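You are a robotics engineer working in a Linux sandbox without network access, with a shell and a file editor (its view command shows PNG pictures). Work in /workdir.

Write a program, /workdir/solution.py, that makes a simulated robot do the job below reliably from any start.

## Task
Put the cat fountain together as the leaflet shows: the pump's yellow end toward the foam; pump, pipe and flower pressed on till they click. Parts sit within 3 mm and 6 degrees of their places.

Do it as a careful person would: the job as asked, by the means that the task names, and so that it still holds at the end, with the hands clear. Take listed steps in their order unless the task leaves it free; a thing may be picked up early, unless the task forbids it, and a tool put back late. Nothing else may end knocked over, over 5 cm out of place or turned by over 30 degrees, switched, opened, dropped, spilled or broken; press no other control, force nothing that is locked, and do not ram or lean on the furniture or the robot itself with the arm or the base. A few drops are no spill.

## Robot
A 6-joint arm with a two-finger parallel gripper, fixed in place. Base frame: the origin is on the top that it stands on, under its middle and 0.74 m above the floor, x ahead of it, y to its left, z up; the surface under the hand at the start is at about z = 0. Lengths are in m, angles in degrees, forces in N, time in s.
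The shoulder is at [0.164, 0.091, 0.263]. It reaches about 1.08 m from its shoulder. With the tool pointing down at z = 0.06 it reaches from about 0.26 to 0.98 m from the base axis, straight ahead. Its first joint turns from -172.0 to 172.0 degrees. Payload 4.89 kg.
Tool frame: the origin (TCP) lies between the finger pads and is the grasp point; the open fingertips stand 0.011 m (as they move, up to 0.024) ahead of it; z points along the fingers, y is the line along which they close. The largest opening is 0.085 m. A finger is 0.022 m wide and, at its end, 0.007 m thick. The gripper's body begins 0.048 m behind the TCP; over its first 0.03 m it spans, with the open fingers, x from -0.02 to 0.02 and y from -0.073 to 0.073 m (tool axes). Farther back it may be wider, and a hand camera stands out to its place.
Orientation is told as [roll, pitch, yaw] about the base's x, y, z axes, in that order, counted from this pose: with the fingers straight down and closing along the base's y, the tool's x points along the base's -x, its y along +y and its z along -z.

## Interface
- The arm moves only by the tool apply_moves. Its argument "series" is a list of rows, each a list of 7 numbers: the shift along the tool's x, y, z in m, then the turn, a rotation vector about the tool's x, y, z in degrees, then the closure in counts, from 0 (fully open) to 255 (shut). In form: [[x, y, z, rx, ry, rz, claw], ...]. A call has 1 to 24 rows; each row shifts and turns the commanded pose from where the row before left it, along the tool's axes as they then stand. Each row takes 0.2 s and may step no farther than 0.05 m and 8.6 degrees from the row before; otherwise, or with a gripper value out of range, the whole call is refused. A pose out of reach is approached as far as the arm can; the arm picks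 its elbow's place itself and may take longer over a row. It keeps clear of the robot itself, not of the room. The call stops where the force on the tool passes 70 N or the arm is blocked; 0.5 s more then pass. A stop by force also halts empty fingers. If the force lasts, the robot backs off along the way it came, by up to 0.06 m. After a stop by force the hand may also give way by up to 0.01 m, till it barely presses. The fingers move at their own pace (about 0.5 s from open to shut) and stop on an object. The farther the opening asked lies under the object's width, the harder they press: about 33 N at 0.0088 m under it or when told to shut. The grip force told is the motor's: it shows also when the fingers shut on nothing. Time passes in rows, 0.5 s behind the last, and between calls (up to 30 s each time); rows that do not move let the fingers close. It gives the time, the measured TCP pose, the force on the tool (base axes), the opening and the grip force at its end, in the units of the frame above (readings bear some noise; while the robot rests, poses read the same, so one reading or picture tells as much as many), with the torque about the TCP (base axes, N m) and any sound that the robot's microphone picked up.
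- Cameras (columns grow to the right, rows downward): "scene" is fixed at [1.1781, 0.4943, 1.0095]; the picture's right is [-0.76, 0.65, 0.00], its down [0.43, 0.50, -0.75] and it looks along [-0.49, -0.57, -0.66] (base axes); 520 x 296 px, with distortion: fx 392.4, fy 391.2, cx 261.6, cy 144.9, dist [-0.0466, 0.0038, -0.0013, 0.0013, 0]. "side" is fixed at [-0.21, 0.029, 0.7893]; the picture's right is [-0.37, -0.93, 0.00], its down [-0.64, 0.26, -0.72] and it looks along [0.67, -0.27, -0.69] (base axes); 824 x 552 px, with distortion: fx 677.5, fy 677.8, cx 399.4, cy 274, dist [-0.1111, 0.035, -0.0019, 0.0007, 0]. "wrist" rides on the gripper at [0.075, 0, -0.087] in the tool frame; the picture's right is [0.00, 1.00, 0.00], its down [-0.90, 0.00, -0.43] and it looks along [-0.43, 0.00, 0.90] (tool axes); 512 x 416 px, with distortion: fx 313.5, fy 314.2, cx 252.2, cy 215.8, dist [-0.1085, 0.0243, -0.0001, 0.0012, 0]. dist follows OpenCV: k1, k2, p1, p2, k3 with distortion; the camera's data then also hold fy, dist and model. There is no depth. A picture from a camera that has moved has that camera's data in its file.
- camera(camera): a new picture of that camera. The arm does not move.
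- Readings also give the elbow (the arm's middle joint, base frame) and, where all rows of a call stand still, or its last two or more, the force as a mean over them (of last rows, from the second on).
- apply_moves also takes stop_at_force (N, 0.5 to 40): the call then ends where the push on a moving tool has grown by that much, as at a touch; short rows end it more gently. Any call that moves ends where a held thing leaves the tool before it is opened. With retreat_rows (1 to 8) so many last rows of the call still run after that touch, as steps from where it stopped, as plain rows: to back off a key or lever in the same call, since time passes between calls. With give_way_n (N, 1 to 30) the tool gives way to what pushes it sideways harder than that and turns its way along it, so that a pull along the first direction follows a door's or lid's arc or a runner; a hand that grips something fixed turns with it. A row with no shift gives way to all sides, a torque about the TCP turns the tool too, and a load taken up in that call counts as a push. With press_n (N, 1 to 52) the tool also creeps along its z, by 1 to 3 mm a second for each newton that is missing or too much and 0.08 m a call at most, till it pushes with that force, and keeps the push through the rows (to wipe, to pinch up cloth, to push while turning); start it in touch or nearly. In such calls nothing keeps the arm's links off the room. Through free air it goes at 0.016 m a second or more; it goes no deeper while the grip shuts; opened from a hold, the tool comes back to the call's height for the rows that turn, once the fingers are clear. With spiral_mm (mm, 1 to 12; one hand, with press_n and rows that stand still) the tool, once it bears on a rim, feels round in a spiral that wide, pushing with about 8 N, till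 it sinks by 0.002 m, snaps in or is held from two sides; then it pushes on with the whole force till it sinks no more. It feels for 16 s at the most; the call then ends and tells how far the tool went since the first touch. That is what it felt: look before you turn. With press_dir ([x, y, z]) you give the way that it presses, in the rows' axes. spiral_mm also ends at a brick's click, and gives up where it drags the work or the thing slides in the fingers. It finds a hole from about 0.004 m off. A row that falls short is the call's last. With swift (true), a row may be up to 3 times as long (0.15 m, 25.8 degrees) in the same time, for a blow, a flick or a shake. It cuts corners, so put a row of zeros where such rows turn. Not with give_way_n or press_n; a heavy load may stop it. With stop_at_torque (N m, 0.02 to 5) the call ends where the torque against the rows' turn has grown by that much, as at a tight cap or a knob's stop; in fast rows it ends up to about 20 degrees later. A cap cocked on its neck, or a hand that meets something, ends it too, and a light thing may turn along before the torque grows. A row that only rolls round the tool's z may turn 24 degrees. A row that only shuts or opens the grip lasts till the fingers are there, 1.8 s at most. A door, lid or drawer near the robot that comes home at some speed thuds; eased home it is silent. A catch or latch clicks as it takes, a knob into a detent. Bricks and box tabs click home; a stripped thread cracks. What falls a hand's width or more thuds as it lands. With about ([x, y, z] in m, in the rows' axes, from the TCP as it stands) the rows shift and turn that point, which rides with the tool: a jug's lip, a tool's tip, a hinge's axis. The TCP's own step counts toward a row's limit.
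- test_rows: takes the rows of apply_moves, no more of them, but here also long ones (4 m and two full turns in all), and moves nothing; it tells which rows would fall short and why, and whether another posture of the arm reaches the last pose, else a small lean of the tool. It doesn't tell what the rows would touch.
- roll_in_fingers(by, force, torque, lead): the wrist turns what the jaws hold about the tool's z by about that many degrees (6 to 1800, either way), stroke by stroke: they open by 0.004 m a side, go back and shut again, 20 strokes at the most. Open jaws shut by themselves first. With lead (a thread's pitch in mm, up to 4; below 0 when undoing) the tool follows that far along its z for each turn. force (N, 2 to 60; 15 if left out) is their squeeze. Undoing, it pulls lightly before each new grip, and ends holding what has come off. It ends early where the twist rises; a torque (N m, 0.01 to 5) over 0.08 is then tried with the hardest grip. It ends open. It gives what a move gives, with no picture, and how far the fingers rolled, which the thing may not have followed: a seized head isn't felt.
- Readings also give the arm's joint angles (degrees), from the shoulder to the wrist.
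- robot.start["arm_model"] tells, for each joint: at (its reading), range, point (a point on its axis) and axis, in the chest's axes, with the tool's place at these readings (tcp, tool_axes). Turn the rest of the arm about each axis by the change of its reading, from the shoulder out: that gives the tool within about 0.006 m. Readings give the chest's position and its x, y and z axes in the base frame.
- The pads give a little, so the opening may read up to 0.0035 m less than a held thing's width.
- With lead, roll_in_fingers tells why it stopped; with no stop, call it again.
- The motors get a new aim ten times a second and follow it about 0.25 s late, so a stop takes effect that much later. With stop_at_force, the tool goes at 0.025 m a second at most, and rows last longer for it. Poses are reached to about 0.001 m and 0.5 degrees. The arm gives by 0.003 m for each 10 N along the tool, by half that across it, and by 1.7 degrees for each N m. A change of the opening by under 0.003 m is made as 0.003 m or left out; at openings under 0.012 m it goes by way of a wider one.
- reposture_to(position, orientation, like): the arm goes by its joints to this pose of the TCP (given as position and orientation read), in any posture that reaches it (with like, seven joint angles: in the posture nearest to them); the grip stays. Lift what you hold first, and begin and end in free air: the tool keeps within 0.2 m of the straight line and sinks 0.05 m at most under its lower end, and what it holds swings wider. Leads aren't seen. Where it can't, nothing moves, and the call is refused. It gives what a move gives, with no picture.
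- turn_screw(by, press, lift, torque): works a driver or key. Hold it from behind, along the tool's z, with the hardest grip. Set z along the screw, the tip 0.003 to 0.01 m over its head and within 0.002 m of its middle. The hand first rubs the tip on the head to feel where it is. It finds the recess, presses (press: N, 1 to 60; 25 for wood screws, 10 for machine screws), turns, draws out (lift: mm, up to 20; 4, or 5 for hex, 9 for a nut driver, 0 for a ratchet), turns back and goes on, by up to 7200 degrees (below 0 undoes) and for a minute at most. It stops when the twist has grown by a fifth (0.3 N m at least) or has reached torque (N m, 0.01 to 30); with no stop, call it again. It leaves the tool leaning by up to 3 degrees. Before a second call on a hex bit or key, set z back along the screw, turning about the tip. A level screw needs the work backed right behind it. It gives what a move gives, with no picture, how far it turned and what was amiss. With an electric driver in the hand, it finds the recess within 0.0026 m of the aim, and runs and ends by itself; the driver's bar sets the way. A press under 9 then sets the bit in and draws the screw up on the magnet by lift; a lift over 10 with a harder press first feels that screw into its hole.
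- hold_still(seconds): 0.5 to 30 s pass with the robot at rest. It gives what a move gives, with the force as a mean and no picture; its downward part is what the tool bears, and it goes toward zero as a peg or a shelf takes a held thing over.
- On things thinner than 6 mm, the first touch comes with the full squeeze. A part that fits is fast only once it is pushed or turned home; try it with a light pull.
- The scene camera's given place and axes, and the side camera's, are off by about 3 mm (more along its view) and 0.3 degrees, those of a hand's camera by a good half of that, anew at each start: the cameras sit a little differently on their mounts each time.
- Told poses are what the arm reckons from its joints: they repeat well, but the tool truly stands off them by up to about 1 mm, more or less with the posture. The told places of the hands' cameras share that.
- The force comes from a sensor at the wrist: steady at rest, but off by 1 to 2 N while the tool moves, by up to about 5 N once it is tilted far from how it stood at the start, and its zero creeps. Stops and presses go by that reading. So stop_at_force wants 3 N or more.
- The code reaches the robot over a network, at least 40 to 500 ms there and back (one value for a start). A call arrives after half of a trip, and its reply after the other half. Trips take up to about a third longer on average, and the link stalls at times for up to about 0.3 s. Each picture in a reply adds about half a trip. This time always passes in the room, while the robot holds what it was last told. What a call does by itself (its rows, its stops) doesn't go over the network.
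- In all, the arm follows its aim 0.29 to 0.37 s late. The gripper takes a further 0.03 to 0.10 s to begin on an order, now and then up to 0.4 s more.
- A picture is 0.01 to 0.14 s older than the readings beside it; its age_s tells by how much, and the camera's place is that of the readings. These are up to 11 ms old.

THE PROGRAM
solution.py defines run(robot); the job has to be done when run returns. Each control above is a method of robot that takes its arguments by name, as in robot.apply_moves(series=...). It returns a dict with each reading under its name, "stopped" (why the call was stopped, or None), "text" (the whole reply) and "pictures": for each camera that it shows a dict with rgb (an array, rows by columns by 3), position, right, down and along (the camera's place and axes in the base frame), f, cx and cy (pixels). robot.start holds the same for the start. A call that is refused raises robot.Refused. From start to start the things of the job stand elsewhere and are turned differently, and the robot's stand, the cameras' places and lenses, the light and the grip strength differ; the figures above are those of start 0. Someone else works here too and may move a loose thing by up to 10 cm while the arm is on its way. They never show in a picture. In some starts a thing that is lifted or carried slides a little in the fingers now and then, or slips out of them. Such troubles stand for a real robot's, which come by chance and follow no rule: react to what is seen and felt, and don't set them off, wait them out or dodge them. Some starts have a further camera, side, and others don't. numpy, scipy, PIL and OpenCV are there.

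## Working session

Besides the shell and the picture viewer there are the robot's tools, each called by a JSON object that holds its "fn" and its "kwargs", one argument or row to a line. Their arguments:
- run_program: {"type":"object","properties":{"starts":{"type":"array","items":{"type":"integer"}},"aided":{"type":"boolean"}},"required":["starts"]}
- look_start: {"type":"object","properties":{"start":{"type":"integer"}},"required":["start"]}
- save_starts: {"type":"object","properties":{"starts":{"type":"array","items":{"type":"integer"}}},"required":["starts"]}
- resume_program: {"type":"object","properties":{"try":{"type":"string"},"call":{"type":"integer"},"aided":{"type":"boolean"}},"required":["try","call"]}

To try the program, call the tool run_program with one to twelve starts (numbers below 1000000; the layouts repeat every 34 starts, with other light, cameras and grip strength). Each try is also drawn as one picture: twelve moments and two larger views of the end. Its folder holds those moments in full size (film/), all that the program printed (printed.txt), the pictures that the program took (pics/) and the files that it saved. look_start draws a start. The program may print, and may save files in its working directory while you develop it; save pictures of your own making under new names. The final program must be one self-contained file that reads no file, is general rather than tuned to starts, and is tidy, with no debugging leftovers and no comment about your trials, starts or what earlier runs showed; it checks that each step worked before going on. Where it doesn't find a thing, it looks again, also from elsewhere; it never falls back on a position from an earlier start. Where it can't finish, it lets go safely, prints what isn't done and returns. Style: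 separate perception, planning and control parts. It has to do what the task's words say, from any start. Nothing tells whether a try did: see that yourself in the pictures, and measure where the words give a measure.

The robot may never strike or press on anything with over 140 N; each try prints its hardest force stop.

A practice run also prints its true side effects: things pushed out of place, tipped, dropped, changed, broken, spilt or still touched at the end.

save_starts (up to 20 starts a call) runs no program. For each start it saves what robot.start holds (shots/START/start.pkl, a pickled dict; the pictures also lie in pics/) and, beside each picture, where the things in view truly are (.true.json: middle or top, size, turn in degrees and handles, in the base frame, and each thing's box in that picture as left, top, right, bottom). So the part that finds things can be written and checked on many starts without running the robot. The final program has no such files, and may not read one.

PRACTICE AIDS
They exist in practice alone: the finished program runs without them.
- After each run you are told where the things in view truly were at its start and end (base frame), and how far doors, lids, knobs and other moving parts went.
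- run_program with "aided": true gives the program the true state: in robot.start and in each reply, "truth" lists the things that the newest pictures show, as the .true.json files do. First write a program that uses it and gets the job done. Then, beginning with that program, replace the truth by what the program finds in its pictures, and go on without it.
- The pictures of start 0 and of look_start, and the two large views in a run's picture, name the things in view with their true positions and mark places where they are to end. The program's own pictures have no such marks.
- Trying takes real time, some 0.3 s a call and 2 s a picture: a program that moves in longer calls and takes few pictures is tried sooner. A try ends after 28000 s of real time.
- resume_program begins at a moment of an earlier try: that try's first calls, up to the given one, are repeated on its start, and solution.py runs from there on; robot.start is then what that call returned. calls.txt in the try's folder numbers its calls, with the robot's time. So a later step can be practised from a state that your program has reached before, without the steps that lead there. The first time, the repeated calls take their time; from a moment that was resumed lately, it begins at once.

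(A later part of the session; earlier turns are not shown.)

```bash
cd /workdir/dev; ls; wc -l src/*; cat build.py; cat st_b.py
```

```text
a.png
b.png
ba.py
ba2.py
brief.sh
build.py
c.png
cal0.txt
common.py
crop.py
d.png
devhooks.py
e.py
e1.py
e2.py
e3.py
e4.py
e5.py
e6.py
exl.py
exp1.py
exp2.py
exp3.py
exp_tail.py
explore_lib.py
h1.txt
h2.txt
kin.py
last.py
lay.py
layouts.txt
leaflets.pkl
lib.py
m2.py
mkexp.py
move.txt
move1.txt
par.sh
plain.txt
plan_after.txt
plan_before.txt
proto_models.py
rect.py
s0.txt
s1.txt
selfcol.py
sheet0.png
sheet1.png
sheet2.png
show.sh
sight
slides.py
spot_after.txt
spot_before.txt
src
src_v1
src_v2
src_v3
src_v4
src_v5
src_v6
src_v7
st_a.py
st_b.py
stress.py
sub.py
t_admit.py
t_c.py
t_cal.py
t_cal2.py
t_col.py
t_cols.py
t_dbg.py
t_dbg2.py
t_exam.py
t_f.py
t_find.py
t_flat.py
t_flower.py
t_held.py
t_hit.py
t_hit2.py
t_hue.py
t_leaf.py
t_leaf2.py
t_noway.py
t_order.py
t_perch.py
t_pipe.py
t_plan.py
t_pole.py
t_rigid.py
t_self.py
t_settle.py
t_sight.py
t_slips.py
t_sliver.py
t_spot.py
t_stand.py
t_strip.py
t_true_hold.py
t_y.py
t_yaw.py
tumble.txt
tumble1.txt
vis.py
vw.py
   144 src/a0a_head.py
    39 src/a0b_hand.py
   122 src/a1_shapes.py
   274 src/a2_parts.py
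   207 src/a3_fit.py
   136 src/a4a_find.py
   319 src/a4b_eye.py
   172 src/a5_plan.py
   265 src/a6_tasks.py
    91 src/a7_arm.py
   187 src/a8_scout.py
   353 src/a9_job.py
  2309 total
import sys,re,lib
src=lib.source()
if 'final' in sys.argv:
    src=''.join(l for l in src.splitlines(True) if not l.rstrip().endswith('#dev'))
else:
    src+=open('/workdir/dev/devhooks.py').read()
    for a in sys.argv[1:]: src+=open(a).read()
compile(src,'solution.py','exec')
open('/workdir/solution.py','w').write(src); print(len(src.splitlines()),'lines')
SEED=1; SHARE=(0.15,0.85); CAP=16
def MODES(rng):
    first = int(rng.integers(2, 6))
    return {s.name: ('pb' if i < 5 else 'b') for i, s in enumerate(STEPS) if i >= first}
```

```bash
cd /workdir/dev; python3 build.py final; cp -r src src_v8; cat src/a0a_head.py src/a0b_hand.py src/a1_shapes.py src/a2_parts.py
```

```text
2284 lines
"""Puts the cat fountain together in the order of its leaflet.

Pump, foam, riser pipe, filter holder, two carbon filters, dish and flower go into
the bowl one after the other. Each part is found by fitting its edge model to the
hand camera's pictures, is measured again in the fingers, is fed in under force
control, and is checked in its place before the next one is fetched.

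Sections: geometry, part models, perception, planning, control.
Lengths are in metres, angles in degrees, and poses are 4 x 4 matrices.
"""
import copy
import itertools
import re
from collections import namedtuple
from dataclasses import dataclass, field, replace
from functools import cached_property

import cv2
import numpy as np
from scipy import ndimage, spatial
from scipy.sparse import csgraph
from scipy.spatial.transform import Rotation

# ======================================================================================
# Geometry
# ======================================================================================

X, Y, Z = np.eye(3)


def pose(rotation=None, position=(0.0, 0.0, 0.0)):
    matrix = np.eye(4)
    if rotation is not None:
        matrix[:3, :3] = rotation
    matrix[:3, 3] = position
    return matrix


def shift(x=0.0, y=0.0, z=0.0):
    return pose(position=(x, y, z))


def turn(axis, degrees):
    return pose(cv2.Rodrigues(np.radians(degrees) * np.asarray(axis, float))[0])


def nudge(step):
    """Pose from a shift (three lengths) and a rotation vector (three angles)."""
    return pose(cv2.Rodrigues(np.radians(np.asarray(step[3:6], float)))[0], step[:3])


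def flat_pose(x, y, yaw, z=0.0):
    return shift(x, y, z) @ turn(Z, yaw)


def inverse(matrix):
    return pose(matrix[:3, :3].T, -matrix[:3, :3].T @ matrix[:3, 3])


def moved(matrix, points):
    return np.asarray(points, float) @ matrix[:3, :3].T + matrix[:3, 3]


def unit(vectors):
    return vectors / np.maximum(np.linalg.norm(vectors, axis=-1, keepdims=True), 1e-12)


def wrap(angle, period=360.0):
    return (angle + period / 2) % period - period / 2


def heading(vector):
    return np.degrees(np.arctan2(vector[1], vector[0]))


def angle_between(a, b):
    return np.degrees(np.arccos(np.clip(unit(a) @ unit(b), -1.0, 1.0)))


def levelled(matrix):
    """The nearest pose that stands flat on the table."""
    return flat_pose(*matrix[:2, 3], heading(matrix[:2, 0]))


def rotation_vector(matrix):
    return np.degrees(Rotation.from_matrix(matrix[:3, :3]).as_rotvec())


def distance(a, b):
    return float(np.linalg.norm(a[:3, 3] - b[:3, 3]))


def raised(matrix, height):
    return shift(z=height) @ matrix


def between(a, b, share):
    step = inverse(a) @ b
    return a @ nudge(share * np.r_[step[:3, 3], rotation_vector(step)])


def turn_between(a, b):
    return float(np.linalg.norm(rotation_vector(inverse(a) @ b)))


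class Solid:
    """A convex body: the points p with normals @ p <= offsets."""

    def __init__(self, normals, offsets):
        self.normals, self.offsets = normals, offsets

    @classmethod
    def box(cls, low, high):
        return cls(np.vstack([np.eye(3), -np.eye(3)]), np.r_[np.maximum(low, high), -np.minimum(low, high)])

    @classmethod
    def drum(cls, radius, bottom, top, sides=16):
        angles = np.arange(sides) * 2 * np.pi / sides
        normals = np.vstack([np.c_[np.cos(angles), np.sin(angles), 0 * angles], Z, -Z])
        return cls(normals, np.r_[np.full(sides, radius), top, -bottom])

    @classmethod
    def hull(cls, corners, faces):
        """The body round some corners, with these face normals and bevels that keep gaps near its edges true."""
        normals = unit(np.array([normal for normal in itertools.product((-1, 0, 1), repeat=3) if any(normal)] + faces))
        return cls(normals, (np.array(corners) @ normals.T).max(axis=0))

    def at(self, matrix, grown=0.0):
        normals = self.normals @ matrix[:3, :3].T
        return Solid(normals, self.offsets + normals @ matrix[:3, 3] + grown)

    def gaps(self, points):
        """How far each point lies outside (never more than its true distance)."""
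        return (points @ self.normals.T - self.offsets).max(axis=-1)

    def hides(self, points):
        """Whether the body lies between the origin and each point."""
        rate = points @ self.normals.T
        share = self.offsets / np.where(np.abs(rate) < 1e-12, 1e-12, rate)
        enters = np.where(rate < 0, share, 0.0).max(axis=1)
        leaves = np.where(rate >= 0, share, 1.0).min(axis=1)
        return np.maximum(enters, 0.0) < np.minimum(leaves, 1.0)


# ======================================================================================
# Hand model
# ======================================================================================

WIDEST = 0.0853
PAD = 0.011
POINTING_DOWN = pose(np.diag([-1.0, 1.0, -1.0]))
CAMERA_MOUNT = shift(0.075, 0.0, -0.0878) @ turn(Y, -25.5) @ turn(Z, 90)


def tip_reach(opening):
    """How far the fingertips stand ahead of the tool's origin; they swing on an arc."""
    return np.sqrt(0.0571 ** 2 - (0.0376 - (0.085 - opening) / 2) ** 2) - 0.032


def hand_balls(opening):
    """The hand as rows of x, y, z and radius in the tool's frame."""
    inner, tip = opening / 2, tip_reach(opening)
    outline = np.array([(0.02, 0.007, -0.06), (PAD, inner, tip - 0.0375), (PAD, inner, tip), (PAD, inner + 0.007, tip),
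                        (0.0135, inner + 0.013, tip - 0.02), (0.0135, inner + 0.018, tip - 0.0375),
                        (0.0195, inner + 0.032, tip - 0.051), (0.02, 0.07, -0.075)])
    rail = np.vstack([np.linspace(a, b, 2 + int(np.linalg.norm(b - a) / 0.008)) for a, b in zip(outline, outline[1:])])
    fingers = np.vstack([rail * (x, y, 1) for x in (-1, 0, 1) for y in (-1, 1)])
    palm = [(0, 0, -0.068, 0.02), (0, 0, -0.1, 0.041), (0, 0, -0.13, 0.041), (0, 0, -0.16, 0.041)]
    camera = [(0.079, 0, -0.097, 0.03), (0.05, 0, -0.125, 0.025)]
    return np.vstack([np.c_[fingers, np.zeros(len(fingers))], palm, camera])


def hand_solids(opening):
    """What the hand hides from its own camera, in the tool's frame."""
    inner, tip = opening / 2, tip_reach(opening)
    solids = [Solid.box((-0.04, -0.04, -0.2), (0.021, 0.04, -0.047))]
    for side in (-1, 1):
        solids.append(Solid.box((-0.0125, side * (inner - 0.0003), tip - 0.04),
                                (0.0125, side * (inner + 0.014), tip + 0.001)))
        solids.append(Solid.box((-0.02, side * (inner - 0.002), -0.08), (0.02, side * (inner + 0.033), tip - 0.036)))
    return solids


# ======================================================================================
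# Part models
# ======================================================================================

SIDES = np.array([X, -X, Y, -Y, Z, -Z])
DARKER, EITHER, LIGHTER = -1.0, 0.0, 1.0
TEAL, BLUE, YELLOW, GREEN, DARK, PALE, GREY, DIM, BARE = range(9)


def rounded_rectangle(x0, x1, y0, y1, radius=0.0):
    """Corner points, anticlockwise."""
    corners = ((x1, y1, -1, -1), (x0, y1, 1, -1), (x0, y0, 1, 1), (x1, y0, -1, 1))
    points = []
    for quarter, (x, y, sx, sy) in enumerate(corners):
        for angle in np.radians(90 * quarter + np.linspace(0, 90, 4 if radius else 1)):
            points.append((x + radius * (sx + np.cos(angle)), y + radius * (sy + np.sin(angle))))
    return np.array(points)


def circle(radius, count=28):
    angles = np.arange(count) * 2 * np.pi / count
    return np.reshape(radius, (-1, 1)) / np.cos(np.pi / count) * np.c_[np.cos(angles), np.sin(angles)]


class Shape:
    """The edges and colours that a thing shows in a picture, and the solids that it fills.

    An edge sample is directed and has the thing on its left. It shows while its left
    face is turned to the camera and its right face away (a zero normal sets no
    condition). A rounded edge shows one radius farther to the right. The bowl's outer
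    edges have no teal beyond them, which tells them from the highlights on its rim.
    """

    def __init__(self, spacing=0.002, turned=False):
        self.spacing = spacing
        self.turned = turned  # it looks alike from all sides, and has soft edges
        self.samples = np.zeros((0, 16))
        self.solids = []
        self.spots = []

    def edge(self, start, end, left=(0, 0, 0), right=(0, 0, 0), radius=0.0, tone=EITHER, weight=1.0, ends_teal=False):
        if not weight:
            return
        start, end = np.asarray(start, float), np.asarray(end, float)
        length = np.linalg.norm(end - start)
        count = max(1, round(length / self.spacing))
        points = start + np.outer((np.arange(count) + 0.5) / count, end - start)
        weight *= min(1.0, length / self.spacing)
        common = np.r_[unit(end - start), left, right, radius, tone, weight, ends_teal]
        self.samples = np.vstack([self.samples, np.c_[points, np.tile(common, (count, 1))]])

    def mark(self, outline, z, facing=1, **look):
        """An outline on a face that looks up, or with a facing of -1 down."""
        for a, b in zip(outline, np.roll(outline, -facing, axis=0)):
            self.edge((*a, z), (*b, z), left=facing * Z, **look)

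    def prism(self, outline, bottom, top, foot=0.5, **look):
        """The silhouette of an upright prism; foot weighs its lower edge, often in shadow."""
        sides = unit(np.roll(outline, -1, axis=0) - outline)
        normals = np.c_[sides[:, 1], -sides[:, 0], np.zeros(len(sides))]
        low = dict(look, weight=foot * look.get("weight", 1.0))
        for a, b, normal, before in zip(outline, np.roll(outline, -1, axis=0), normals,
                                        np.roll(normals, 1, axis=0)):
            self.edge((*a, top), (*b, top), Z, normal, **look)
            self.edge((*b, top), (*a, top), normal, Z, **look)
            self.edge((*a, bottom), (*b, bottom), normal, -Z, **low)
            self.edge((*b, bottom), (*a, bottom), -Z, normal, **low)
            if top - bottom > 0.004:
                self.edge((*a, bottom), (*a, top), before, normal, **look)
                self.edge((*a, top), (*a, bottom), normal, before, **look)

    def block(self, low, high, radius, **look):
        """A box with rounded edges."""
        (x0, y0, z0), (x1, y1, z1) = np.add(low, radius), np.subtract(high, radius)
        self.prism(rounded_rectangle(x0, x1, y0, y1), z0, z1, radius=radius, **look)
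        self.solids.append(Solid.box(low, high))

    def cylinder(self, radius, bottom, top, ends=(1.0, 1.0), crease=0.0, **look):
        """A cylinder about z; ends weighs its lower and upper rims, and crease their near halves."""
        self.edge((0, 0, bottom), (0, 0, top), radius=radius, **look)
        self.edge((0, 0, top), (0, 0, bottom), radius=radius, **look)
        rim = circle(radius)
        for a, b in zip(rim, np.roll(rim, -1, axis=0)):
            normal = unit(np.r_[a + b, 0.0])
            for z, end, weight in ((bottom, -Z, ends[0]), (top, Z, ends[1])):
                rim_look = dict(look, weight=weight * look.get("weight", 1.0))
                first, second = ((*a, z), (*b, z)) if end[2] > 0 else ((*b, z), (*a, z))
                self.edge(first, second, end, normal, **rim_look)
                self.edge(second, first, normal, end, **rim_look)
                self.edge(first, second, end, -normal, weight=weight * crease)
        self.solids.append(Solid.drum(radius, bottom, top))

    def slots(self, middle, half_length, half_width, count, z):
        """Two rows of dark slots, a centimetre apart, on both sides of the middle."""
        for x, y in itertools.product((-middle, middle), (np.arange(count) - count // 2) * 0.01):
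            self.mark(rounded_rectangle(x - half_length, x + half_length, y - half_width, y + half_width),
                      z, tone=DARKER, weight=0.6)

    def paint(self, colour, *grids, up=SIDES):
        """A patch that has to show this colour while one of these sides is up, as grids of xs, ys and zs."""
        self.spots.append((colour, np.array([point for grid in grids for point in itertools.product(*grid)]), up))

    def patches(self, where):
        top = SIDES[np.argmax(SIDES @ where[2, :3])]
        return [(colour, points) for colour, points, sides in self.spots if np.max(np.dot(sides, top)) > 0.5]

    def visible(self, place, blockers=()):
        """The samples that show with the shape at this place in the camera's frame."""
        samples = self.samples
        towards = unit(inverse(place)[:3, 3] - samples[:, :3])
        left, right = samples[:, 6:9], samples[:, 9:12]
        shows = (((left * towards).sum(axis=1) > 0) | ~left.any(axis=1)) & ((right * towards).sum(axis=1) <= 0)
        outward = np.cross(samples[:, 3:6], towards)
        shows &= np.linalg.norm(outward, axis=1) > 0.2
        points = samples[:, :3] + samples[:, 12:13] * unit(outward)
        seen = moved(place, points)
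        shows &= seen[:, 2] > 0.02
        for solid in [own.at(place, -0.0015) for own in self.solids] + list(blockers):
            shows[shows] = ~solid.hides(seen[shows])
        return np.flatnonzero(shows), points[shows]


# A way to hold a part: the tool's pose in the part's frame, the part's width there,
# and how much less it is liked than the best way.
Hold = namedtuple("Hold", "tool width cost")
SLANTS = (-55, -45, -35, -15, 0, 15, 35, 45, 55)


def pinches(x, y, lowest, width, yaws, cost=0.0, rest=np.eye(4), leans=range(-45, 46, 5)):
    """Holds on a part in a rest pose, with the pads no lower than the given height.

    The jaws close along y turned by each yaw, and the hand leans about that line.
    """
    holds = []
    for yaw, lean in itertools.product(yaws, leans):
        height = lowest + PAD * (abs(np.cos(np.radians(lean))) + abs(np.sin(np.radians(lean))))
        tool = flat_pose(x, y, yaw, height) @ turn(Y, lean) @ POINTING_DOWN @ shift(z=PAD - tip_reach(width))
        holds.append(Hold(inverse(rest) @ tool, width, cost))
    return holds


def all_round(holds, period):
    """These holds and their twins on a part that is the same after a turn about z."""
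    return [hold._replace(tool=turn(Z, yaw) @ hold.tool) for hold in holds for yaw in np.arange(0, 360, period)]


@dataclass(eq=False)
class Kind:
    """A kind of part. Its frame lies in the middle of its underside."""
    name: str
    shape: Shape
    period: float                                # the turn about z after which it is the same
    holds: list = field(default_factory=list)
    rests: list = field(default_factory=lambda: [np.eye(4)])
    tumbles: list = field(default_factory=list)  # further rest poses, which it may take if it falls
    entry: float = 0.0                           # height over its seat at which it can first touch
    pushes: tuple = (4.0, 9.0)                   # the forces with which it is fed in
    fair_cost: float = 1.3                       # a dearer hold is worth a stopover
    knob: float = 0.0                            # height at which a part that clicks is pressed on
    soft: bool = False
    plain: float = 0.35                          # the score from which it counts as seen

    def rest_like(self, where):
        """The rest pose that is most like this pose."""
        rests = [twin for rest in self.rests + self.tumbles for twin in variants(self, rest)]
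        return min(rests, key=lambda rest: round(angle_between(rest[2, :3], where[2, :3])))

    @cached_property
    def radius(self):
        return np.linalg.norm(self.shape.samples[:, :2], axis=1).max()

    @cached_property
    def anywhere(self):
        """The kind as it looks off the table: a shiny one loses the colours that it has there."""
        shape = copy.copy(self.shape)
        shape.spots = [] if shape.turned else shape.spots
        return replace(self, shape=shape)

    @cached_property
    def leans(self):
        """Poses in which a large part leans on something, with its lowest point on the table."""
        tilts = [turn(Z, -yaw) @ turn(Y, angle) @ turn(Z, yaw) for angle in (17, 34) for yaw in (0, 50, 90, 130)]
        return [raised(tilted, -moved(tilted, outline_points(self))[:, 2].min()) for tilted in tilts if self.large]

    @property
    def large(self):
        """Whether it is large enough for a slight tilt to show in a picture."""
        return self.radius > 0.04


def variants(kind, where):
    """All poses in which a kind fills the same space as in this one."""
    return [where @ turn(Z, yaw) for yaw in np.arange(0, 360, kind.period)]


def nearest_variant(kind, where, near):
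    return min(variants(kind, where), key=lambda variant: turn_between(variant, near))


def outline_points(kind):
    """Points all over a part, to keep it clear of the room."""
    points = kind.shape.samples[:, :3]
    return points[np.unique(np.rint(points / 0.012), axis=0, return_index=True)[1]]


def make_bowl():
    shape = Shape(0.003)
    shape.prism(rounded_rectangle(-0.0982, 0.0982, -0.0731, 0.0731, 0.0085), 0.004, 0.068,
                foot=0.3, radius=0.002, ends_teal=True)
    shape.prism(rounded_rectangle(-0.0985, 0.0985, -0.0725, 0.0725, 0.0085)[::-1], 0.067, 0.068,
                foot=0.0, radius=0.002, weight=0.3)
    shape.spacing = 0.002
    shape.prism(rounded_rectangle(-0.0273, 0.052, -0.0215, 0.0215), 0.006, 0.0139)
    shape.mark(rounded_rectangle(-0.0247, 0.0247, -0.0187, 0.0187), 0.0139)
    shape.mark(rounded_rectangle(0.0297, 0.0491, -0.0187, 0.0187), 0.0139)
    shape.solids.append(Solid.box((-0.1, -0.075, 0.0), (0.1, 0.075, 0.006)))
    for side in (-1, 1):
        shape.solids.append(Solid.box((-0.1, side * 0.071, 0.0), (0.1, side * 0.075, 0.07)))
        shape.solids.append(Solid.box((side * 0.096, -0.075, 0.0), (side * 0.1, 0.075, 0.07)))
        shape.solids.append(Solid.box((-0.0273, side * 0.019, 0.0), (0.052, side * 0.0215, 0.014)))
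    shape.paint(TEAL, ((-0.07, -0.04, 0.07), (-0.04, 0.04), [0.006]), ((-0.07, 0.0, 0.07), (-0.073, 0.073), [0.068]))
    return Kind("bowl", shape, 360)


def make_pump():
    shape = Shape(0.0015)
    shape.block((-0.024, -0.018, 0.0), (0.0145, 0.018, 0.032), 0.0023, tone=DARKER)
    shape.block((0.0145, -0.018, 0.0), (0.024, 0.018, 0.032), 0.002)
    shape.cylinder(0.0055, 0.032, 0.04, ends=(0, 1), weight=0.4)
    shape.paint(DARK, ((-0.018, -0.006, 0.008), (-0.012, 0.012), [0.032]), up=[Z])
    shape.paint(YELLOW, ([0.0195], (-0.011, 0.0, 0.011), [0.032]), up=[Z])
    shape.paint(DARK, ((-0.002, 0.002), (-0.002, 0.002), [0.037]), up=SIDES[:4])
    for sign, colour in ((-1, DARK), (1, YELLOW)):
        shape.paint(DARK, ((-0.018, -0.006, 0.008), [sign * 0.018], (0.006, 0.026)), up=[sign * Y])
        shape.paint(YELLOW, ([0.0195], [sign * 0.018], (0.007, 0.016, 0.025)), up=[sign * Y])
        shape.paint(colour, ([sign * 0.024], (-0.011, 0.011), (0.007, 0.025)), up=[sign * X])
    holds = pinches(0, 0, 0.013, 0.036, (0, 180)) + pinches(0, 0, 0.013, 0.048, (90, 270), cost=0.3)
    tumbles = [shift(z=height) @ turn(axis, angle) @ shift(z=-0.016)
               for axis, height in ((X, 0.018), (Y, 0.024)) for angle in (-90, 90)]
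    holds += [hold for rest, width, yaw in zip(tumbles, (0.048, 0.048, 0.036, 0.036), (90, 90, 0, 0))
              for hold in pinches(0, 0, 0.008, width, (yaw, yaw + 180), 2.0, rest, SLANTS)]
    return Kind("pump", shape, 360, holds, tumbles=tumbles, entry=0.008, knob=0.04, plain=0.27)


def foam_shape(thickness=0.018, width=0.036):
    shape = Shape(0.0015)
    shape.block((-thickness / 2, -width / 2, 0.0), (thickness / 2, width / 2, 0.028), 0.0018)
    shape.paint(BLUE, ((-0.004, 0.004), (-0.011, 0.0, 0.011), (0.009, 0.019)))
    return shape


def make_foam():
    holds = pinches(0, 0, 0.013, 0.036, (0, 180)) + pinches(0, 0, 0.013, 0.018, (90, 270), cost=0.3)
    tumbles = [shift(z=height) @ turn(axis, angle) @ shift(z=-0.014)
               for axis, height in ((Y, 0.009), (X, 0.018)) for angle in (-90, 90)]
    holds += [hold for rest, width, yaw in zip(tumbles, (0.036, 0.036, 0.018, 0.018), (0, 0, 90, 90))
              for hold in pinches(*moved(rest, 0.02 * Z)[:2], 0.003, width, (yaw, yaw + 180), 2.0, rest, SLANTS)]
    return Kind("foam", foam_shape(), 180, holds, tumbles=tumbles, entry=0.008, pushes=(3.5,), soft=True)


def make_pipe():
    shape = Shape(0.0015, turned=True)
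    shape.cylinder(0.012, 0.0, 0.009, crease=0.6)
    shape.cylinder(0.009, 0.009, 0.066, ends=(0, 1), crease=0.6)
    shape.cylinder(0.005, 0.066, 0.0745, ends=(0, 1))
    shape.mark(circle(0.0035, 14), 0.0745, tone=DARKER)
    for colour, up in ((GREY, SIDES[:4]), (DIM, SIDES[4:])):  # upright steel mirrors the table
        shape.paint(colour, ([-0.005], (-0.003, 0.003), (0.005, 0.02, 0.035, 0.05, 0.06)), up=up)
    for side in (-1, 1):
        shape.paint(BARE, ([0.0], [side * 0.019], (0.005, 0.025, 0.045, 0.065)), ([0.0], [0.0], [0.037 + side * 0.055]))
    lying = shift(z=0.0106) @ turn(Y, 92.6) @ shift(z=-0.0375)
    across = pinches(0.012, 0, 0.0025, 0.018, (0, 180), rest=lying, leans=range(-60, 61, 5))
    rolled = pinches(0.012, 0, 0.006, 0.018, (0, 180), rest=lying)
    holds = (across + pinches(0, 0, 0.04, 0.018, range(0, 360, 30), leans=range(-45, 46, 15))
             + [Hold(turn(Z, roll) @ hold.tool, hold.width, 1.0) for hold in rolled for roll in (-14, -7, 7, 14)])
    return Kind("pipe", shape, 15, holds, [lying, np.eye(4)], entry=0.008, fair_cost=3.6, knob=0.0745, plain=0.22)


def make_holder():
    shape = Shape(0.003)
    shape.prism(rounded_rectangle(-0.094, 0.094, -0.069, 0.069, 0.006), 0.0, 0.004, tone=LIGHTER)
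    shape.solids.append(Solid.box((-0.094, -0.069, 0.0), (0.094, 0.069, 0.004)))
    shape.slots(0.055, 0.014, 0.0014, 9, 0.004)
    for middle, wall in itertools.product((-0.055, 0.055), (0.0, 0.0023)):
        x, y = 0.0221 + wall, 0.0512 + wall
        shape.mark(rounded_rectangle(middle - x, middle + x, -y, y), 0.0085, weight=0.3)
    shape.mark(circle(0.0099), 0.03, tone=DARKER)
    shape.cylinder(0.0158, 0.004, 0.03, ends=(0, 1), weight=0.3)
    shape.paint(PALE, ((-0.085, -0.025, 0.025, 0.085), (-0.06, 0.06), [0.004]))
    holds = pinches(0, 0, 0.0125, 0.032, (90, 270)) + pinches(0, 0, 0.0125, 0.032, range(0, 360, 15), cost=1.0)
    return Kind("holder", shape, 180, holds, entry=0.064, pushes=(4.0,), plain=0.45)


def make_filter():
    shape = Shape(0.003)
    shape.prism(rounded_rectangle(-0.02, 0.02, -0.049, 0.049, 0.003), 0.001, 0.015, radius=0.001)
    shape.solids.append(Solid.box((-0.021, -0.05, 0.0), (0.021, 0.05, 0.016)))
    shape.mark(rounded_rectangle(-0.017, 0.017, -0.046, 0.046), 0.016, tone=DARKER)
    shape.mark(rounded_rectangle(-0.0207, 0.0207, -0.0497, 0.0497, 0.0035), 0.0003, -1, tone=LIGHTER)
    shape.paint(DARK, ((-0.01, 0.01), (-0.036, 0.0, 0.036), [0.016]), up=[Z])
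    shape.paint(GREEN, ((-0.019, 0.019), (-0.04, -0.015, 0.015, 0.04), [0.016]), up=[Z])
    shape.paint(GREEN, ((-0.014, 0.0, 0.014), (-0.042, -0.015, 0.015, 0.042), [0.0]), up=[-Z])
    for sign in (-1, 1):
        shape.paint(GREEN, ([sign * 0.021], (-0.042, -0.015, 0.015, 0.042), (0.005, 0.011)), up=[sign * X])
        shape.paint(GREEN, ((-0.014, 0.0, 0.014), [sign * 0.05], (0.005, 0.011)), up=[sign * Y])
    holds = [hold for y in (-0.03, 0.0, 0.03) for hold in pinches(0, y, 0.0065, 0.042, (90, 270), 8 * abs(y))]
    flipped, on_end, on_side = (shift(z=height) @ turn(axis, angle) @ shift(z=-0.008)
                                for axis, angle, height in ((X, 180, 0.008), (X, 90, 0.05), (Y, 90, 0.021)))
    for y in (-0.033, 0.033):
        holds += pinches(0, y, 0.0035, 0.042, (90, 270), 2.0, flipped, SLANTS)
        holds += all_round(pinches(0, y, 0.012, 0.016, (90, 270), 2.0, on_side, SLANTS), 180)
    return Kind("filter", shape, 180, holds, tumbles=[flipped, on_end, on_side], entry=0.018)


def make_dish():
    shape = Shape(0.003)
    shape.prism(rounded_rectangle(-0.0986, 0.0986, -0.0736, 0.0736), 0.005, 0.0165, weight=0.5)
    shape.solids.append(Solid.box((-0.1, -0.075, 0.003), (0.1, 0.075, 0.0095)))
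    shape.slots(0.069, 0.009, 0.0012, 7, 0.0095)
    shape.mark(circle(0.017), 0.034, tone=DARKER)
    shape.cylinder(0.022, 0.0095, 0.034, ends=(0, 1), weight=0.3)
    shape.paint(PALE, ((-0.08, -0.04, 0.04, 0.08), (-0.05, 0.05), [0.0095]))
    holds = pinches(0, 0, 0.014, 0.044, (90, 270)) + pinches(0, 0, 0.014, 0.044, range(0, 360, 15), cost=1.0)
    return Kind("dish", shape, 180, holds, entry=0.049)


def make_flower():
    shape = Shape(0.0015)
    waves = 6 * np.arange(60) * 2 * np.pi / 60
    petals = circle(0.0234 - 0.0025 * np.cos(waves) + 0.0002 * np.cos(2 * waves), 60)
    shape.prism(petals, 0.0118, 0.0175, foot=1.0, radius=0.0018)
    shape.cylinder(0.0105, 0.0, 0.01, ends=(1, 0))
    shape.prism(circle(0.004), 0.0208, 0.0208, foot=1.0, radius=0.007, tone=DARKER, weight=2.75)  # the domed middle
    shape.solids += [Solid.drum(0.0225, 0.01, 0.0193), Solid.drum(0.0095, 0.0193, 0.027)]
    shape.paint(YELLOW, ((-0.004, 0.004), (-0.004, 0.004), [0.027]), up=[Z])
    shape.paint(YELLOW, ((-0.005, 0.005), (-0.005, 0.005), [0.0]), up=[-Z])  # the stem is a yellowish green
    shape.paint(YELLOW, ((-0.003, 0.003), (-0.003, 0.003), (0.003, 0.023)), up=SIDES[:4])
    for z, up in ((0.0193, [Z]), (0.01, [-Z]), (0.0147, SIDES[:4])):
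        shape.paint(PALE, ((-0.016, 0.016), (-0.009, 0.009), [z]), ([0.0], (-0.019, 0.019), [z]), up=up)
    flipped = shift(z=0.027) @ turn(X, 180)
    on_edge = [shift(z=0.027) @ turn(Y, 90) @ turn(Z, roll) @ shift(z=-0.0147) for roll in (0, 20, 40)]
    leaning = shift(z=0.0059) @ turn(Y, 36)
    holds = (pinches(0, 0, 0.007, 0.054, range(0, 360, 30))
             + pinches(0, 0, 0.003, 0.054, range(0, 360, 60), 2.0, flipped, SLANTS))
    return Kind("flower", shape, 60, holds, tumbles=[flipped, leaning] + on_edge,
                entry=0.009, knob=0.027, plain=0.3)


def make_leaflet():
    """The leaflet leans on its own stand, just in front of a wall."""
    shape = Shape(0.008)
    corners = [(-0.21, -0.095, 0.0), (0.21, -0.095, 0.0), (0.21, 0.055, 0.265), (-0.21, 0.055, 0.265)]
    face = unit(np.array([0.0, -0.265, 0.15]))
    for a, b in zip(corners, np.roll(corners, -1, axis=0)):
        shape.edge(a, b, left=face, tone=LIGHTER)
    shape.solids.append(Solid.hull(corners + [(x, 0.1, z) for x, _, z in corners], [face]))
    return Kind("leaflet", shape, 360)


BOWL, PUMP, FOAM, PIPE = make_bowl(), make_pump(), make_foam(), make_pipe()
HOLDER, FILTER, DISH, FLOWER = make_holder(), make_filter(), make_dish(), make_flower()
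LEAFLET = make_leaflet()

# The leaflet's steps: each part, its seat in the bowl's frame, and the earlier step that takes it.
Step = namedtuple("Step", "name kind seat base")
STEPS = (
    Step("pump", PUMP, shift(0.0, 0.0, 0.006), None),
    Step("foam", FOAM, shift(0.0394, 0.0, 0.006), None),
    Step("pipe", PIPE, shift(0.0, 0.0, 0.038), "pump"),
    Step("filter holder", HOLDER, shift(0.0, 0.0, 0.048), "pipe"),
    Step("first filter", FILTER, shift(0.055, 0.0, 0.052), "filter holder"),
    Step("second filter", FILTER, shift(-0.055, 0.0, 0.052), "filter holder"),
    Step("dish", DISH, shift(0.0, 0.0, 0.064), None),
    Step("flower", FLOWER, shift(0.0, 0.0, 0.104), "pipe"),
)


@dataclass(eq=False)
class Thing:
    """A thing in the room, where it was last seen."""
    kind: Kind
    pose: np.ndarray
    clicked: bool = False
    perched: bool = False  # it lies on or against another thing

    def solids(self):
        return [solid.at(self.pose) for solid in self.kind.shape.solids]

    def middle(self):
        return moved(self.pose, self.kind.shape.samples[:, :3].mean(axis=0))

    def is_like(self, other):
        """Whether the other one is of the same kind and at about the same place."""
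        return other.kind is self.kind and np.linalg.norm(other.middle() - self.middle()) < 0.025
```

```bash
cd /workdir/dev; cat src/a3_fit.py src/a4a_find.py
```

```text
# ======================================================================================
# Perception: pictures and edge fitting
# ======================================================================================

def ramp(values, start, end):
    return np.clip((values - start) / (end - start), 0.0, 1.0)


def surroundings(channel):
    """The median over a wide patch round each pixel."""
    coarse = ndimage.median_filter(channel[4::8, 4::8], 13, mode="reflect")
    return cv2.resize(coarse, channel.shape[::-1])


def colour_maps(rgb):
    """How well each pixel fits each colour, judged against the beige of the table."""
    logs = np.log(rgb + 6)
    red, blue, light = logs[..., 0] - logs[..., 1], logs[..., 2] - logs[..., 1], logs[..., 1]
    table = (red > 0) & (red < 0.22) & (blue > -0.42) & (blue < -0.11) & (light > 3.8)
    usual = [np.median(channel[table]) for channel in (red, blue, light)] if table.mean() > 0.05 else (0.09, -0.24, 5.0)
    red, blue, light = red - usual[0], blue - usual[1], light - usual[2]
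    red_around, blue_around = surroundings(red), surroundings(blue)
    neutral = ramp(red, -0.3, -0.2) * ramp(light, -1.5, -1.0)
    grey = ramp(blue - blue_around, 0.03, 0.08) * neutral
    glaring = ramp(blue, 0.08, 0.14) * ramp(light, 0.35, 0.05)  # black plastic that mirrors a lamp
    green = ramp(red, -0.03, -0.1) * ramp(blue, 0.2, 0.1) * ramp(red, -0.4, -0.3)
    yellow = ramp(blue, -0.06, -0.15) * ramp(blue - 0.5 * light, -0.12, -0.3) * ramp(red + 0.15 * blue, 0.2, 0.1)
    return [ramp(red, -0.14, -0.3) * ramp(blue, 0.5, 0.38),
            ramp(blue, 0.28, 0.42) * ramp(red, -0.1, -0.2),
            yellow * (1 - 0.7 * green),
            green,
            np.maximum(ramp(light, -0.2, -0.6), glaring) * ramp(red, -0.4, -0.25),
            ramp(blue, 0.03, 0.1) * neutral,
            grey,
            np.maximum(grey, ramp(light - surroundings(light), -0.2, -0.5)),
            ramp(np.hypot(red - red_around, np.maximum(blue - blue_around, 0.4 * (blue_around - blue))), 0.12, 0.06)
            * ramp(np.hypot(red_around, 0.5 * blue_around), 0.16, 0.11)]


def vivid(rgb):
    """The picture with its hues made stronger, so that grey stands out on beige."""
    logs = np.log(cv2.GaussianBlur(rgb, (0, 0), 0.7) + 20)
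    return rgb + 200 * (logs - logs.mean(axis=2, keepdims=True))


def told_camera(picture):
    axes = np.column_stack([picture["right"], picture["down"], picture["along"]])
    return pose(Rotation.from_matrix(axes).as_matrix(), picture["position"])


class View:
    """A picture and its camera's pose. The hand camera's also knows where the hand was."""

    def __init__(self, picture, camera, tool=None, opening=None):
        self.camera, self.tool, self.opening = camera, tool, opening
        self.focal = np.array([picture["f"], picture.get("fy", picture["f"])])
        self.centre = np.array([picture["cx"], picture["cy"]])
        self.lens = np.array(picture.get("dist", np.zeros(5)), float)
        self.rgb = np.asarray(picture["rgb"], np.float32)
        self.size = np.array(self.rgb.shape[1::-1])
        self.vivid = vivid(self.rgb)
        smooth = cv2.GaussianBlur(self.vivid, (0, 0), 0.8)
        self.slopes = [cv2.Sobel(smooth, cv2.CV_32F, dx, 1 - dx, scale=0.125) for dx in (1, 0)]
        steepness = np.sqrt((self.slopes[0] ** 2 + self.slopes[1] ** 2).mean(axis=2))
        self.grain = max(0.4, float(np.percentile(steepness, 40)))
        self.explained, self.ignored = np.zeros((0, 3)), None

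    @cached_property
    def colours(self):
        return colour_maps(cv2.GaussianBlur(self.rgb, (0, 0), 0.7))

    def blockers(self, solids=()):
        """These solids of the room, and the hand if the camera rides on it, in the camera's frame."""
        to_camera = inverse(self.camera)
        hand = [] if self.tool is None else [solid.at(self.tool) for solid in hand_solids(self.opening)]
        return [solid.at(to_camera) for solid in hand + list(solids)]

    def pixels(self, points):
        """Where points given in the camera's frame show."""
        flat = np.clip(points[..., :2] / np.maximum(points[..., 2:], 1e-6), -1.5, 1.5)
        x, y = flat[..., 0], flat[..., 1]
        k1, k2, p1, p2, k3 = self.lens
        r2 = x * x + y * y
        gain = 1 + r2 * (k1 + r2 * (k2 + r2 * k3))
        bent = np.stack([x * gain + 2 * p1 * x * y + p2 * (r2 + 2 * x * x),
                         y * gain + p1 * (r2 + 2 * y * y) + 2 * p2 * x * y], axis=-1)
        return self.centre + self.focal * bent

    def project(self, points):
        return self.pixels(moved(inverse(self.camera), points))

    def contains(self, pixels, margin=2):
        return ((pixels >= margin) & (pixels <= self.size - 1 - margin)).all(axis=-1) & self.heeds(pixels)

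    def heeds(self, pixels):
        if self.ignored is None:
            return np.ones(pixels.shape[:-1], bool)
        at = np.rint(np.clip(pixels, 0, self.size - 1)).astype(int)
        return ~self.ignored[at[..., 1], at[..., 0]]

    def without(self, points):
        """A copy that ignores what shows close to these points of the camera's frame."""
        view, away = copy.copy(self), np.ones(self.rgb.shape[:2], bool)
        at = np.rint(self.pixels(points)).astype(int)
        away[at[:, 1], at[:, 0]] = False
        view.explained, view.ignored = points, ndimage.distance_transform_edt(away) < 3
        return view


def lookup(image, pixels):
    return cv2.remap(image, pixels.astype(np.float32), None, cv2.INTER_LINEAR, borderMode=cv2.BORDER_REPLICATE)


# A shape in a view: place(x) is its pose in the camera's frame for the unknowns x,
# and the blockers are solids in that frame which may stand in the way.
Sight = namedtuple("Sight", "view shape place blockers")
Fit = namedtuple("Fit", "x score count")


class EdgeScan:
    """Edge strength across every visible sample, and how the unknowns would move it."""

    STEP = 0.5

    def __init__(self, sights, x, sigma, reach):
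        self.offsets = np.arange(-reach, reach + 0.01, self.STEP)
        scans = [self._scan(sight, x, sigma) for sight in sights]
        strength, heeded, self.slope, self.weight, self.points = (np.concatenate(column) for column in zip(*scans))
        before, middle, after = strength[:, :-2], strength[:, 1:-1], strength[:, 2:]
        self.strength = strength * heeded
        self.peaks = np.where((middle > before) & (middle >= after), self.strength[:, 1:-1], 0.0)
        bend = np.minimum(before - 2 * middle + after, -1e-9)
        self.peak_at = self.offsets[1:-1] + self.STEP * np.clip(0.5 * (before - after) / bend, -0.5, 0.5)

    def _scan(self, sight, x, sigma):
        view, place = sight.view, sight.place(x)
        index, points = sight.shape.visible(place, sight.blockers)
        pixels = view.pixels(moved(place, points))
        inside = view.contains(pixels)
        samples, points, pixels = sight.shape.samples[index[inside]], points[inside], pixels[inside]
        if not len(points):
            return *np.zeros((2, 0, len(self.offsets))), np.zeros((0, len(x))), np.zeros(0), points
        along = unit(view.pixels(moved(place, points + 1e-4 * samples[:, 3:6])) - pixels)
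        across = np.c_[-along[:, 1], along[:, 0]]
        slope = np.column_stack([
            ((view.pixels(moved(sight.place(x + 0.01 * step), points)) - pixels) * across).sum(axis=1) / 0.01
            for step in np.diag(sigma)])
        line = pixels[:, None] + self.offsets[None, :, None] * across[:, None]
        gx, gy = (sum(lookup(image, line + side * along[:, None]) for side in (-1.0, 0.0, 1.0)) / 3
                  for image in view.slopes)
        normal = gx * across[:, :1, None] + gy * across[:, 1:, None]
        tangent = gx * along[:, :1, None] + gy * along[:, 1:, None]
        steep = np.sqrt(np.maximum(0.0, (normal ** 2 - 2 * tangent ** 2).mean(axis=2)))
        steep[normal.sum(axis=2) * samples[:, 13:14] > 0] *= 0.25
        steep = np.maximum(0.0, steep - view.grain)
        strength = steep / (steep + 2.0 + 2 * view.grain)
        if samples[:, 15].any():
            teal = np.maximum(*(lookup(view.colours[TEAL], line + beyond * across[:, None]) for beyond in (2.5, 4.0)))
            strength *= 1 - 0.8 * teal * samples[:, 15:16]
        return strength, view.heeds(line), slope, samples[:, 14], moved(place, points)

    def guesses(self, start, keep=6):
        """The best of many trial steps (in units of sigma), spread over the prior."""
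        trials = start + np.random.default_rng(0).uniform(-2, 2, (2500, len(start)))
        some = np.linspace(0, len(self.weight) - 1, min(400, len(self.weight))).astype(int)
        width = self.offsets[-1] / 8 / self.STEP
        broad = ndimage.gaussian_filter1d(ndimage.maximum_filter1d(self.strength[some], int(width) + 1), width / 2)
        at = np.rint((trials @ self.slope[some].T - self.offsets[0]) / self.STEP).astype(int)
        within = (at >= 0) & (at < len(self.offsets))
        scores = (broad[np.arange(len(some)), np.clip(at, 0, len(self.offsets) - 1)] * within) @ self.weight[some]
        return trials[np.argsort(-scores)[:keep]]

    def _match(self, step, width):
        miss = self.peak_at - (self.slope @ step)[:, None]
        merit = self.peaks * np.exp(-0.5 * (miss / width) ** 2)
        rows, best = np.arange(len(merit)), merit.argmax(axis=1)
        return miss[rows, best], merit[rows, best] * self.weight

    def settle(self, step, prior, widths, slack):
        """Robust least squares from a first step; gives the step and its score."""
        for width in widths:
            miss, merit = self._match(step, width * slack)
            merit = 0.3 * merit / slack ** 2
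            stiffness = self.slope.T @ (self.slope * merit[:, None]) + np.eye(len(step))
            step = step + np.linalg.solve(stiffness, self.slope.T @ (merit * miss) + prior - step)
        return step, self._match(step, 0.8 * slack)[1].sum() / self.weight.sum()


def fit_edges(sights, sigma, reach=16.0, slack=1.0):
    """The unknowns x, expected within sigma of zero, that best lay the shapes on the pictures.

    Edges are sought up to reach pixels away, and may miss the shapes by about slack pixels.
    """
    sigma, x = np.asarray(sigma, float), np.zeros(len(sigma))
    for stage, span in enumerate((reach, 5.0 * slack, 3.0 * slack)):
        scan = EdgeScan(sights, x, sigma, span)
        if len(scan.weight) < 12:
            return Fit(0 * x, 0.0, 0)
        prior, steps, widths = -x / sigma, [0 * x], (1.5, 1.0, 0.8, 0.7, 0.7)
        if stage == 0 and reach > 5 * slack:
            steps, widths = steps + list(scan.guesses(prior)), (3.0, 2.5, 2.0) + widths
        results = [scan.settle(step, prior, widths, slack) for step in steps]
        step, score = max(results, key=lambda result: result[1] - 0.002 * ((result[0] - prior) ** 2).sum())
        x = x + step * sigma
    return Fit(x, score, len(scan.weight))


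# ======================================================================================
# Perception: finding things
# ======================================================================================

Found = namedtuple("Found", "pose score")
LYING = (0.005, 0.005, 0.0004, 0.2, 0.2, 6.0)


def colour_match(means):
    return np.prod([0.2 + 0.8 * mean for mean in means], axis=0)


def colours_seen(view, shape, where, solids=()):
    """How well the picture has the shape's colours at this pose, from 0.2 or less up to 1."""
    means, blockers = [], view.blockers(solids)
    if shape.turned:
        where = where @ turn(Z, heading(-(inverse(where) @ view.camera)[:2, 3]))
    for colour, spots in shape.patches(where):
        points = moved(inverse(view.camera) @ where, spots)
        pixels = view.pixels(points)
        shows = view.contains(pixels) & ~np.any([solid.hides(points) for solid in blockers] or [False], axis=0)
        means.append(lookup(view.colours[colour], pixels[None, shows]).mean() if shows.any() else 0.6)
    return float(colour_match(means))


def refit(view, shape, guess, sigma, solids=(), pivot=None, reach=12.0, slack=1.0):
    """The pose near the guess that fits the picture; sigma is told along and about the pivot's axes."""
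    pivot = pose(position=guess[:3, 3]) if pivot is None else pivot
    before, after = inverse(view.camera) @ pivot, inverse(pivot) @ guess
    sight = Sight(view, shape, lambda x: before @ nudge(x) @ after, view.blockers(solids))
    fit = fit_edges([sight], sigma, reach, slack)
    return Found(pivot @ nudge(fit.x) @ after, fit.score)


def share_seen(view, shape, where, solids=()):
    """How much of a shape's outline at this pose is in the picture and not hidden."""
    place = inverse(view.camera) @ where
    points = shape.visible(place, view.blockers(solids))[1]
    return view.contains(view.pixels(moved(place, points))).sum() / max(1, len(shape.visible(place)[0]))


def plainness(view, shape, where, solids=()):
    """How far the colours, and the share of the outline that shows, bear out a fit."""
    return min(1.0, share_seen(view, shape, where, solids) / 0.6) * colours_seen(view, shape, where, solids)


def recognise(view, shape, guess, sigma, solids=(), pivot=None, reach=12.0):
    """As refit, but the score also counts the colours, and how much of the shape shows."""
    where, score = refit(view, shape, guess, sigma, solids, pivot, reach, 1.5 if shape.turned else 1.0)
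    return Found(where, score * plainness(view, shape, where, solids))


class Overhead:
    """A picture redrawn on level planes as if seen from above, to slide the shapes over."""

    DIRECTIONS, UNSEEN = 8, 0.3

    def __init__(self, view, centre, half_width, cell, solids=()):
        self.view, self.cell, self.solids, self.layers = view, cell, solids, {}
        steps = np.arange(-half_width, half_width, 4 * cell)
        points = np.stack(np.meshgrid(centre[0] + steps, centre[1] + steps, [0.02]), axis=-1).reshape(-1, 3)
        seen = moved(inverse(view.camera), points)
        shows = view.contains(view.pixels(seen)) & (seen[:, 2] > 0)
        low, high = (points[shows].min(axis=0), points[shows].max(axis=0)) if shows.any() else (points[0], points[0])
        self.xs, self.ys = (np.arange(low[axis], high[axis] + 2 * cell, cell) for axis in (0, 1))
        columns, rows = np.meshgrid(*(np.arange(0.0, size, 4) + 1.5 for size in view.size))
        rays = np.stack([columns, rows], axis=-1).reshape(-1, 1, 2)
        lens = np.array([[view.focal[0], 0, view.centre[0]], [0, view.focal[1], view.centre[1]], [0, 0, 1]])
        rays = np.c_[cv2.undistortPoints(rays, lens, view.lens)[:, 0], np.ones(len(rays))]
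        rays *= (view.camera[2, 3] / np.maximum(-rays @ view.camera[2, :3], 0.05))[:, None]
        hidden = np.any([solid.hides(rays) for solid in view.blockers(solids)] or [np.zeros(len(rays))], axis=0)
        self.open = cv2.resize(1 - hidden.reshape(rows.shape).astype(np.float32), tuple(map(int, view.size)))

    def layer(self, z):
        """Maps of the edges by direction, and of the colours, on the plane nearest to this height."""
        level = round(z / (2 * self.cell))
        if level not in self.layers:
            points = np.stack(np.meshgrid(self.xs, self.ys, [level * 2 * self.cell]), axis=-1)[:, :, 0]
            pixels = self.view.project(points)
            shows = (self.view.contains(pixels, 3) & (lookup(self.open, pixels) > 0.9)).astype(np.float32)
            image = cv2.GaussianBlur(lookup(self.view.vivid, pixels), (0, 0), 0.8)
            gx, gy = (cv2.Sobel(image, cv2.CV_32F, dx, 1 - dx, scale=0.125) for dx in (1, 0))
            xx, xy, yy = ((a * b).mean(axis=2) for a, b in ((gx, gx), (gx, gy), (gy, gy)))
            edges = []
            for angle in np.arange(self.DIRECTIONS) * 2 * np.pi / self.DIRECTIONS:
                normal = (xx + yy) / 2 - float(np.cos(angle)) * (xx - yy) / 2 - float(np.sin(angle)) * xy
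                steep = np.maximum(0, np.sqrt(np.maximum(0, 5 * normal - 4 * (xx + yy))) - self.view.grain)
                edges.append(cv2.GaussianBlur(steep / (steep + 2.0 + 2 * self.view.grain), (0, 0), 0.9))
            edges = [edge - 0.5 * across for edge, across in zip(edges, np.roll(edges, self.DIRECTIONS // 2, axis=0))]
            colours = [lookup(colour, pixels) for colour in self.view.colours]
            self.layers[level] = [shows * (chart - self.UNSEEN / 2) for chart in edges + colours]
        return self.layers[level]

    def _mean(self, points, charts):
        """For every cell, the mean of the charts at these offsets from it."""
        total = np.zeros((len(self.ys), len(self.xs)), np.float32)
        height, width = total.shape
        for (x, y, z), chart in zip(points, charts):
            dx, dy = round(x / self.cell), round(y / self.cell)
            if abs(dx) < width and abs(dy) < height:
                total[max(0, -dy):height - max(0, dy), max(0, -dx):width - max(0, dx)] += \
                    self.layer(z)[chart][max(0, dy):height + min(0, dy), max(0, dx):width + min(0, dx)]
        return total / len(points) + self.UNSEEN / 2

    def candidates(self, kind, rest, count):
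        """The likeliest poses of a kind that lies in this rest pose."""
        index, points = kind.shape.visible(POINTING_DOWN @ shift(z=-0.6) @ rest)
        samples = kind.shape.samples[index]
        some = np.searchsorted(np.cumsum(samples[:, 14]), (np.arange(64) + 0.5) / 64 * samples[:, 14].sum())
        radius = np.linalg.norm(moved(rest, points)[:, :2], axis=1).max()
        period = kind.period if rest[2, 2] > 0.99 else 360
        yaws = np.linspace(0, period, int(period / np.clip(np.degrees(2.5 * self.cell / radius), 3, 12)), False)
        scores = []
        for yaw in yaws:
            place = turn(Z, yaw) @ rest
            along = samples[some, 3:6] @ place[:3, :3].T
            charts = np.rint(heading(along.T) / 180 * self.DIRECTIONS).astype(int) % self.DIRECTIONS
            colours = [self._mean(moved(place, spots), [self.DIRECTIONS + colour] * len(spots))
                       for colour, spots in kind.shape.patches(rest)]
            scores.append(self._mean(moved(place, points[some]), charts) * colour_match(colours))
        scores = np.array(scores)
        peaks = np.argwhere((scores == ndimage.maximum_filter(scores, (5, 9, 9), mode=("wrap", "nearest", "nearest")))
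                            & (scores > max(0.05, 0.5 * scores.max())))
        peaks = peaks[np.argsort(-scores[tuple(peaks.T)])[:count]]
        return [flat_pose(self.xs[x], self.ys[y], yaws[yaw]) @ rest for yaw, y, x in peaks]

    def find(self, kind, count=4, rests=None):
        """Sightings of a kind on the table, the best first."""
        found = []
        for rest in rests or kind.rests[:1]:
            for guess in self.candidates(kind, rest, count):
                sigma = np.array(LYING) * (self.cell / 0.003, self.cell / 0.003, 1, 1, 1, 0.7)
                found.append(recognise(self.view, kind.shape, guess, sigma, self.solids, guess @ inverse(rest), 8.0))
        return sorted(found, key=lambda sighting: -sighting.score)
```

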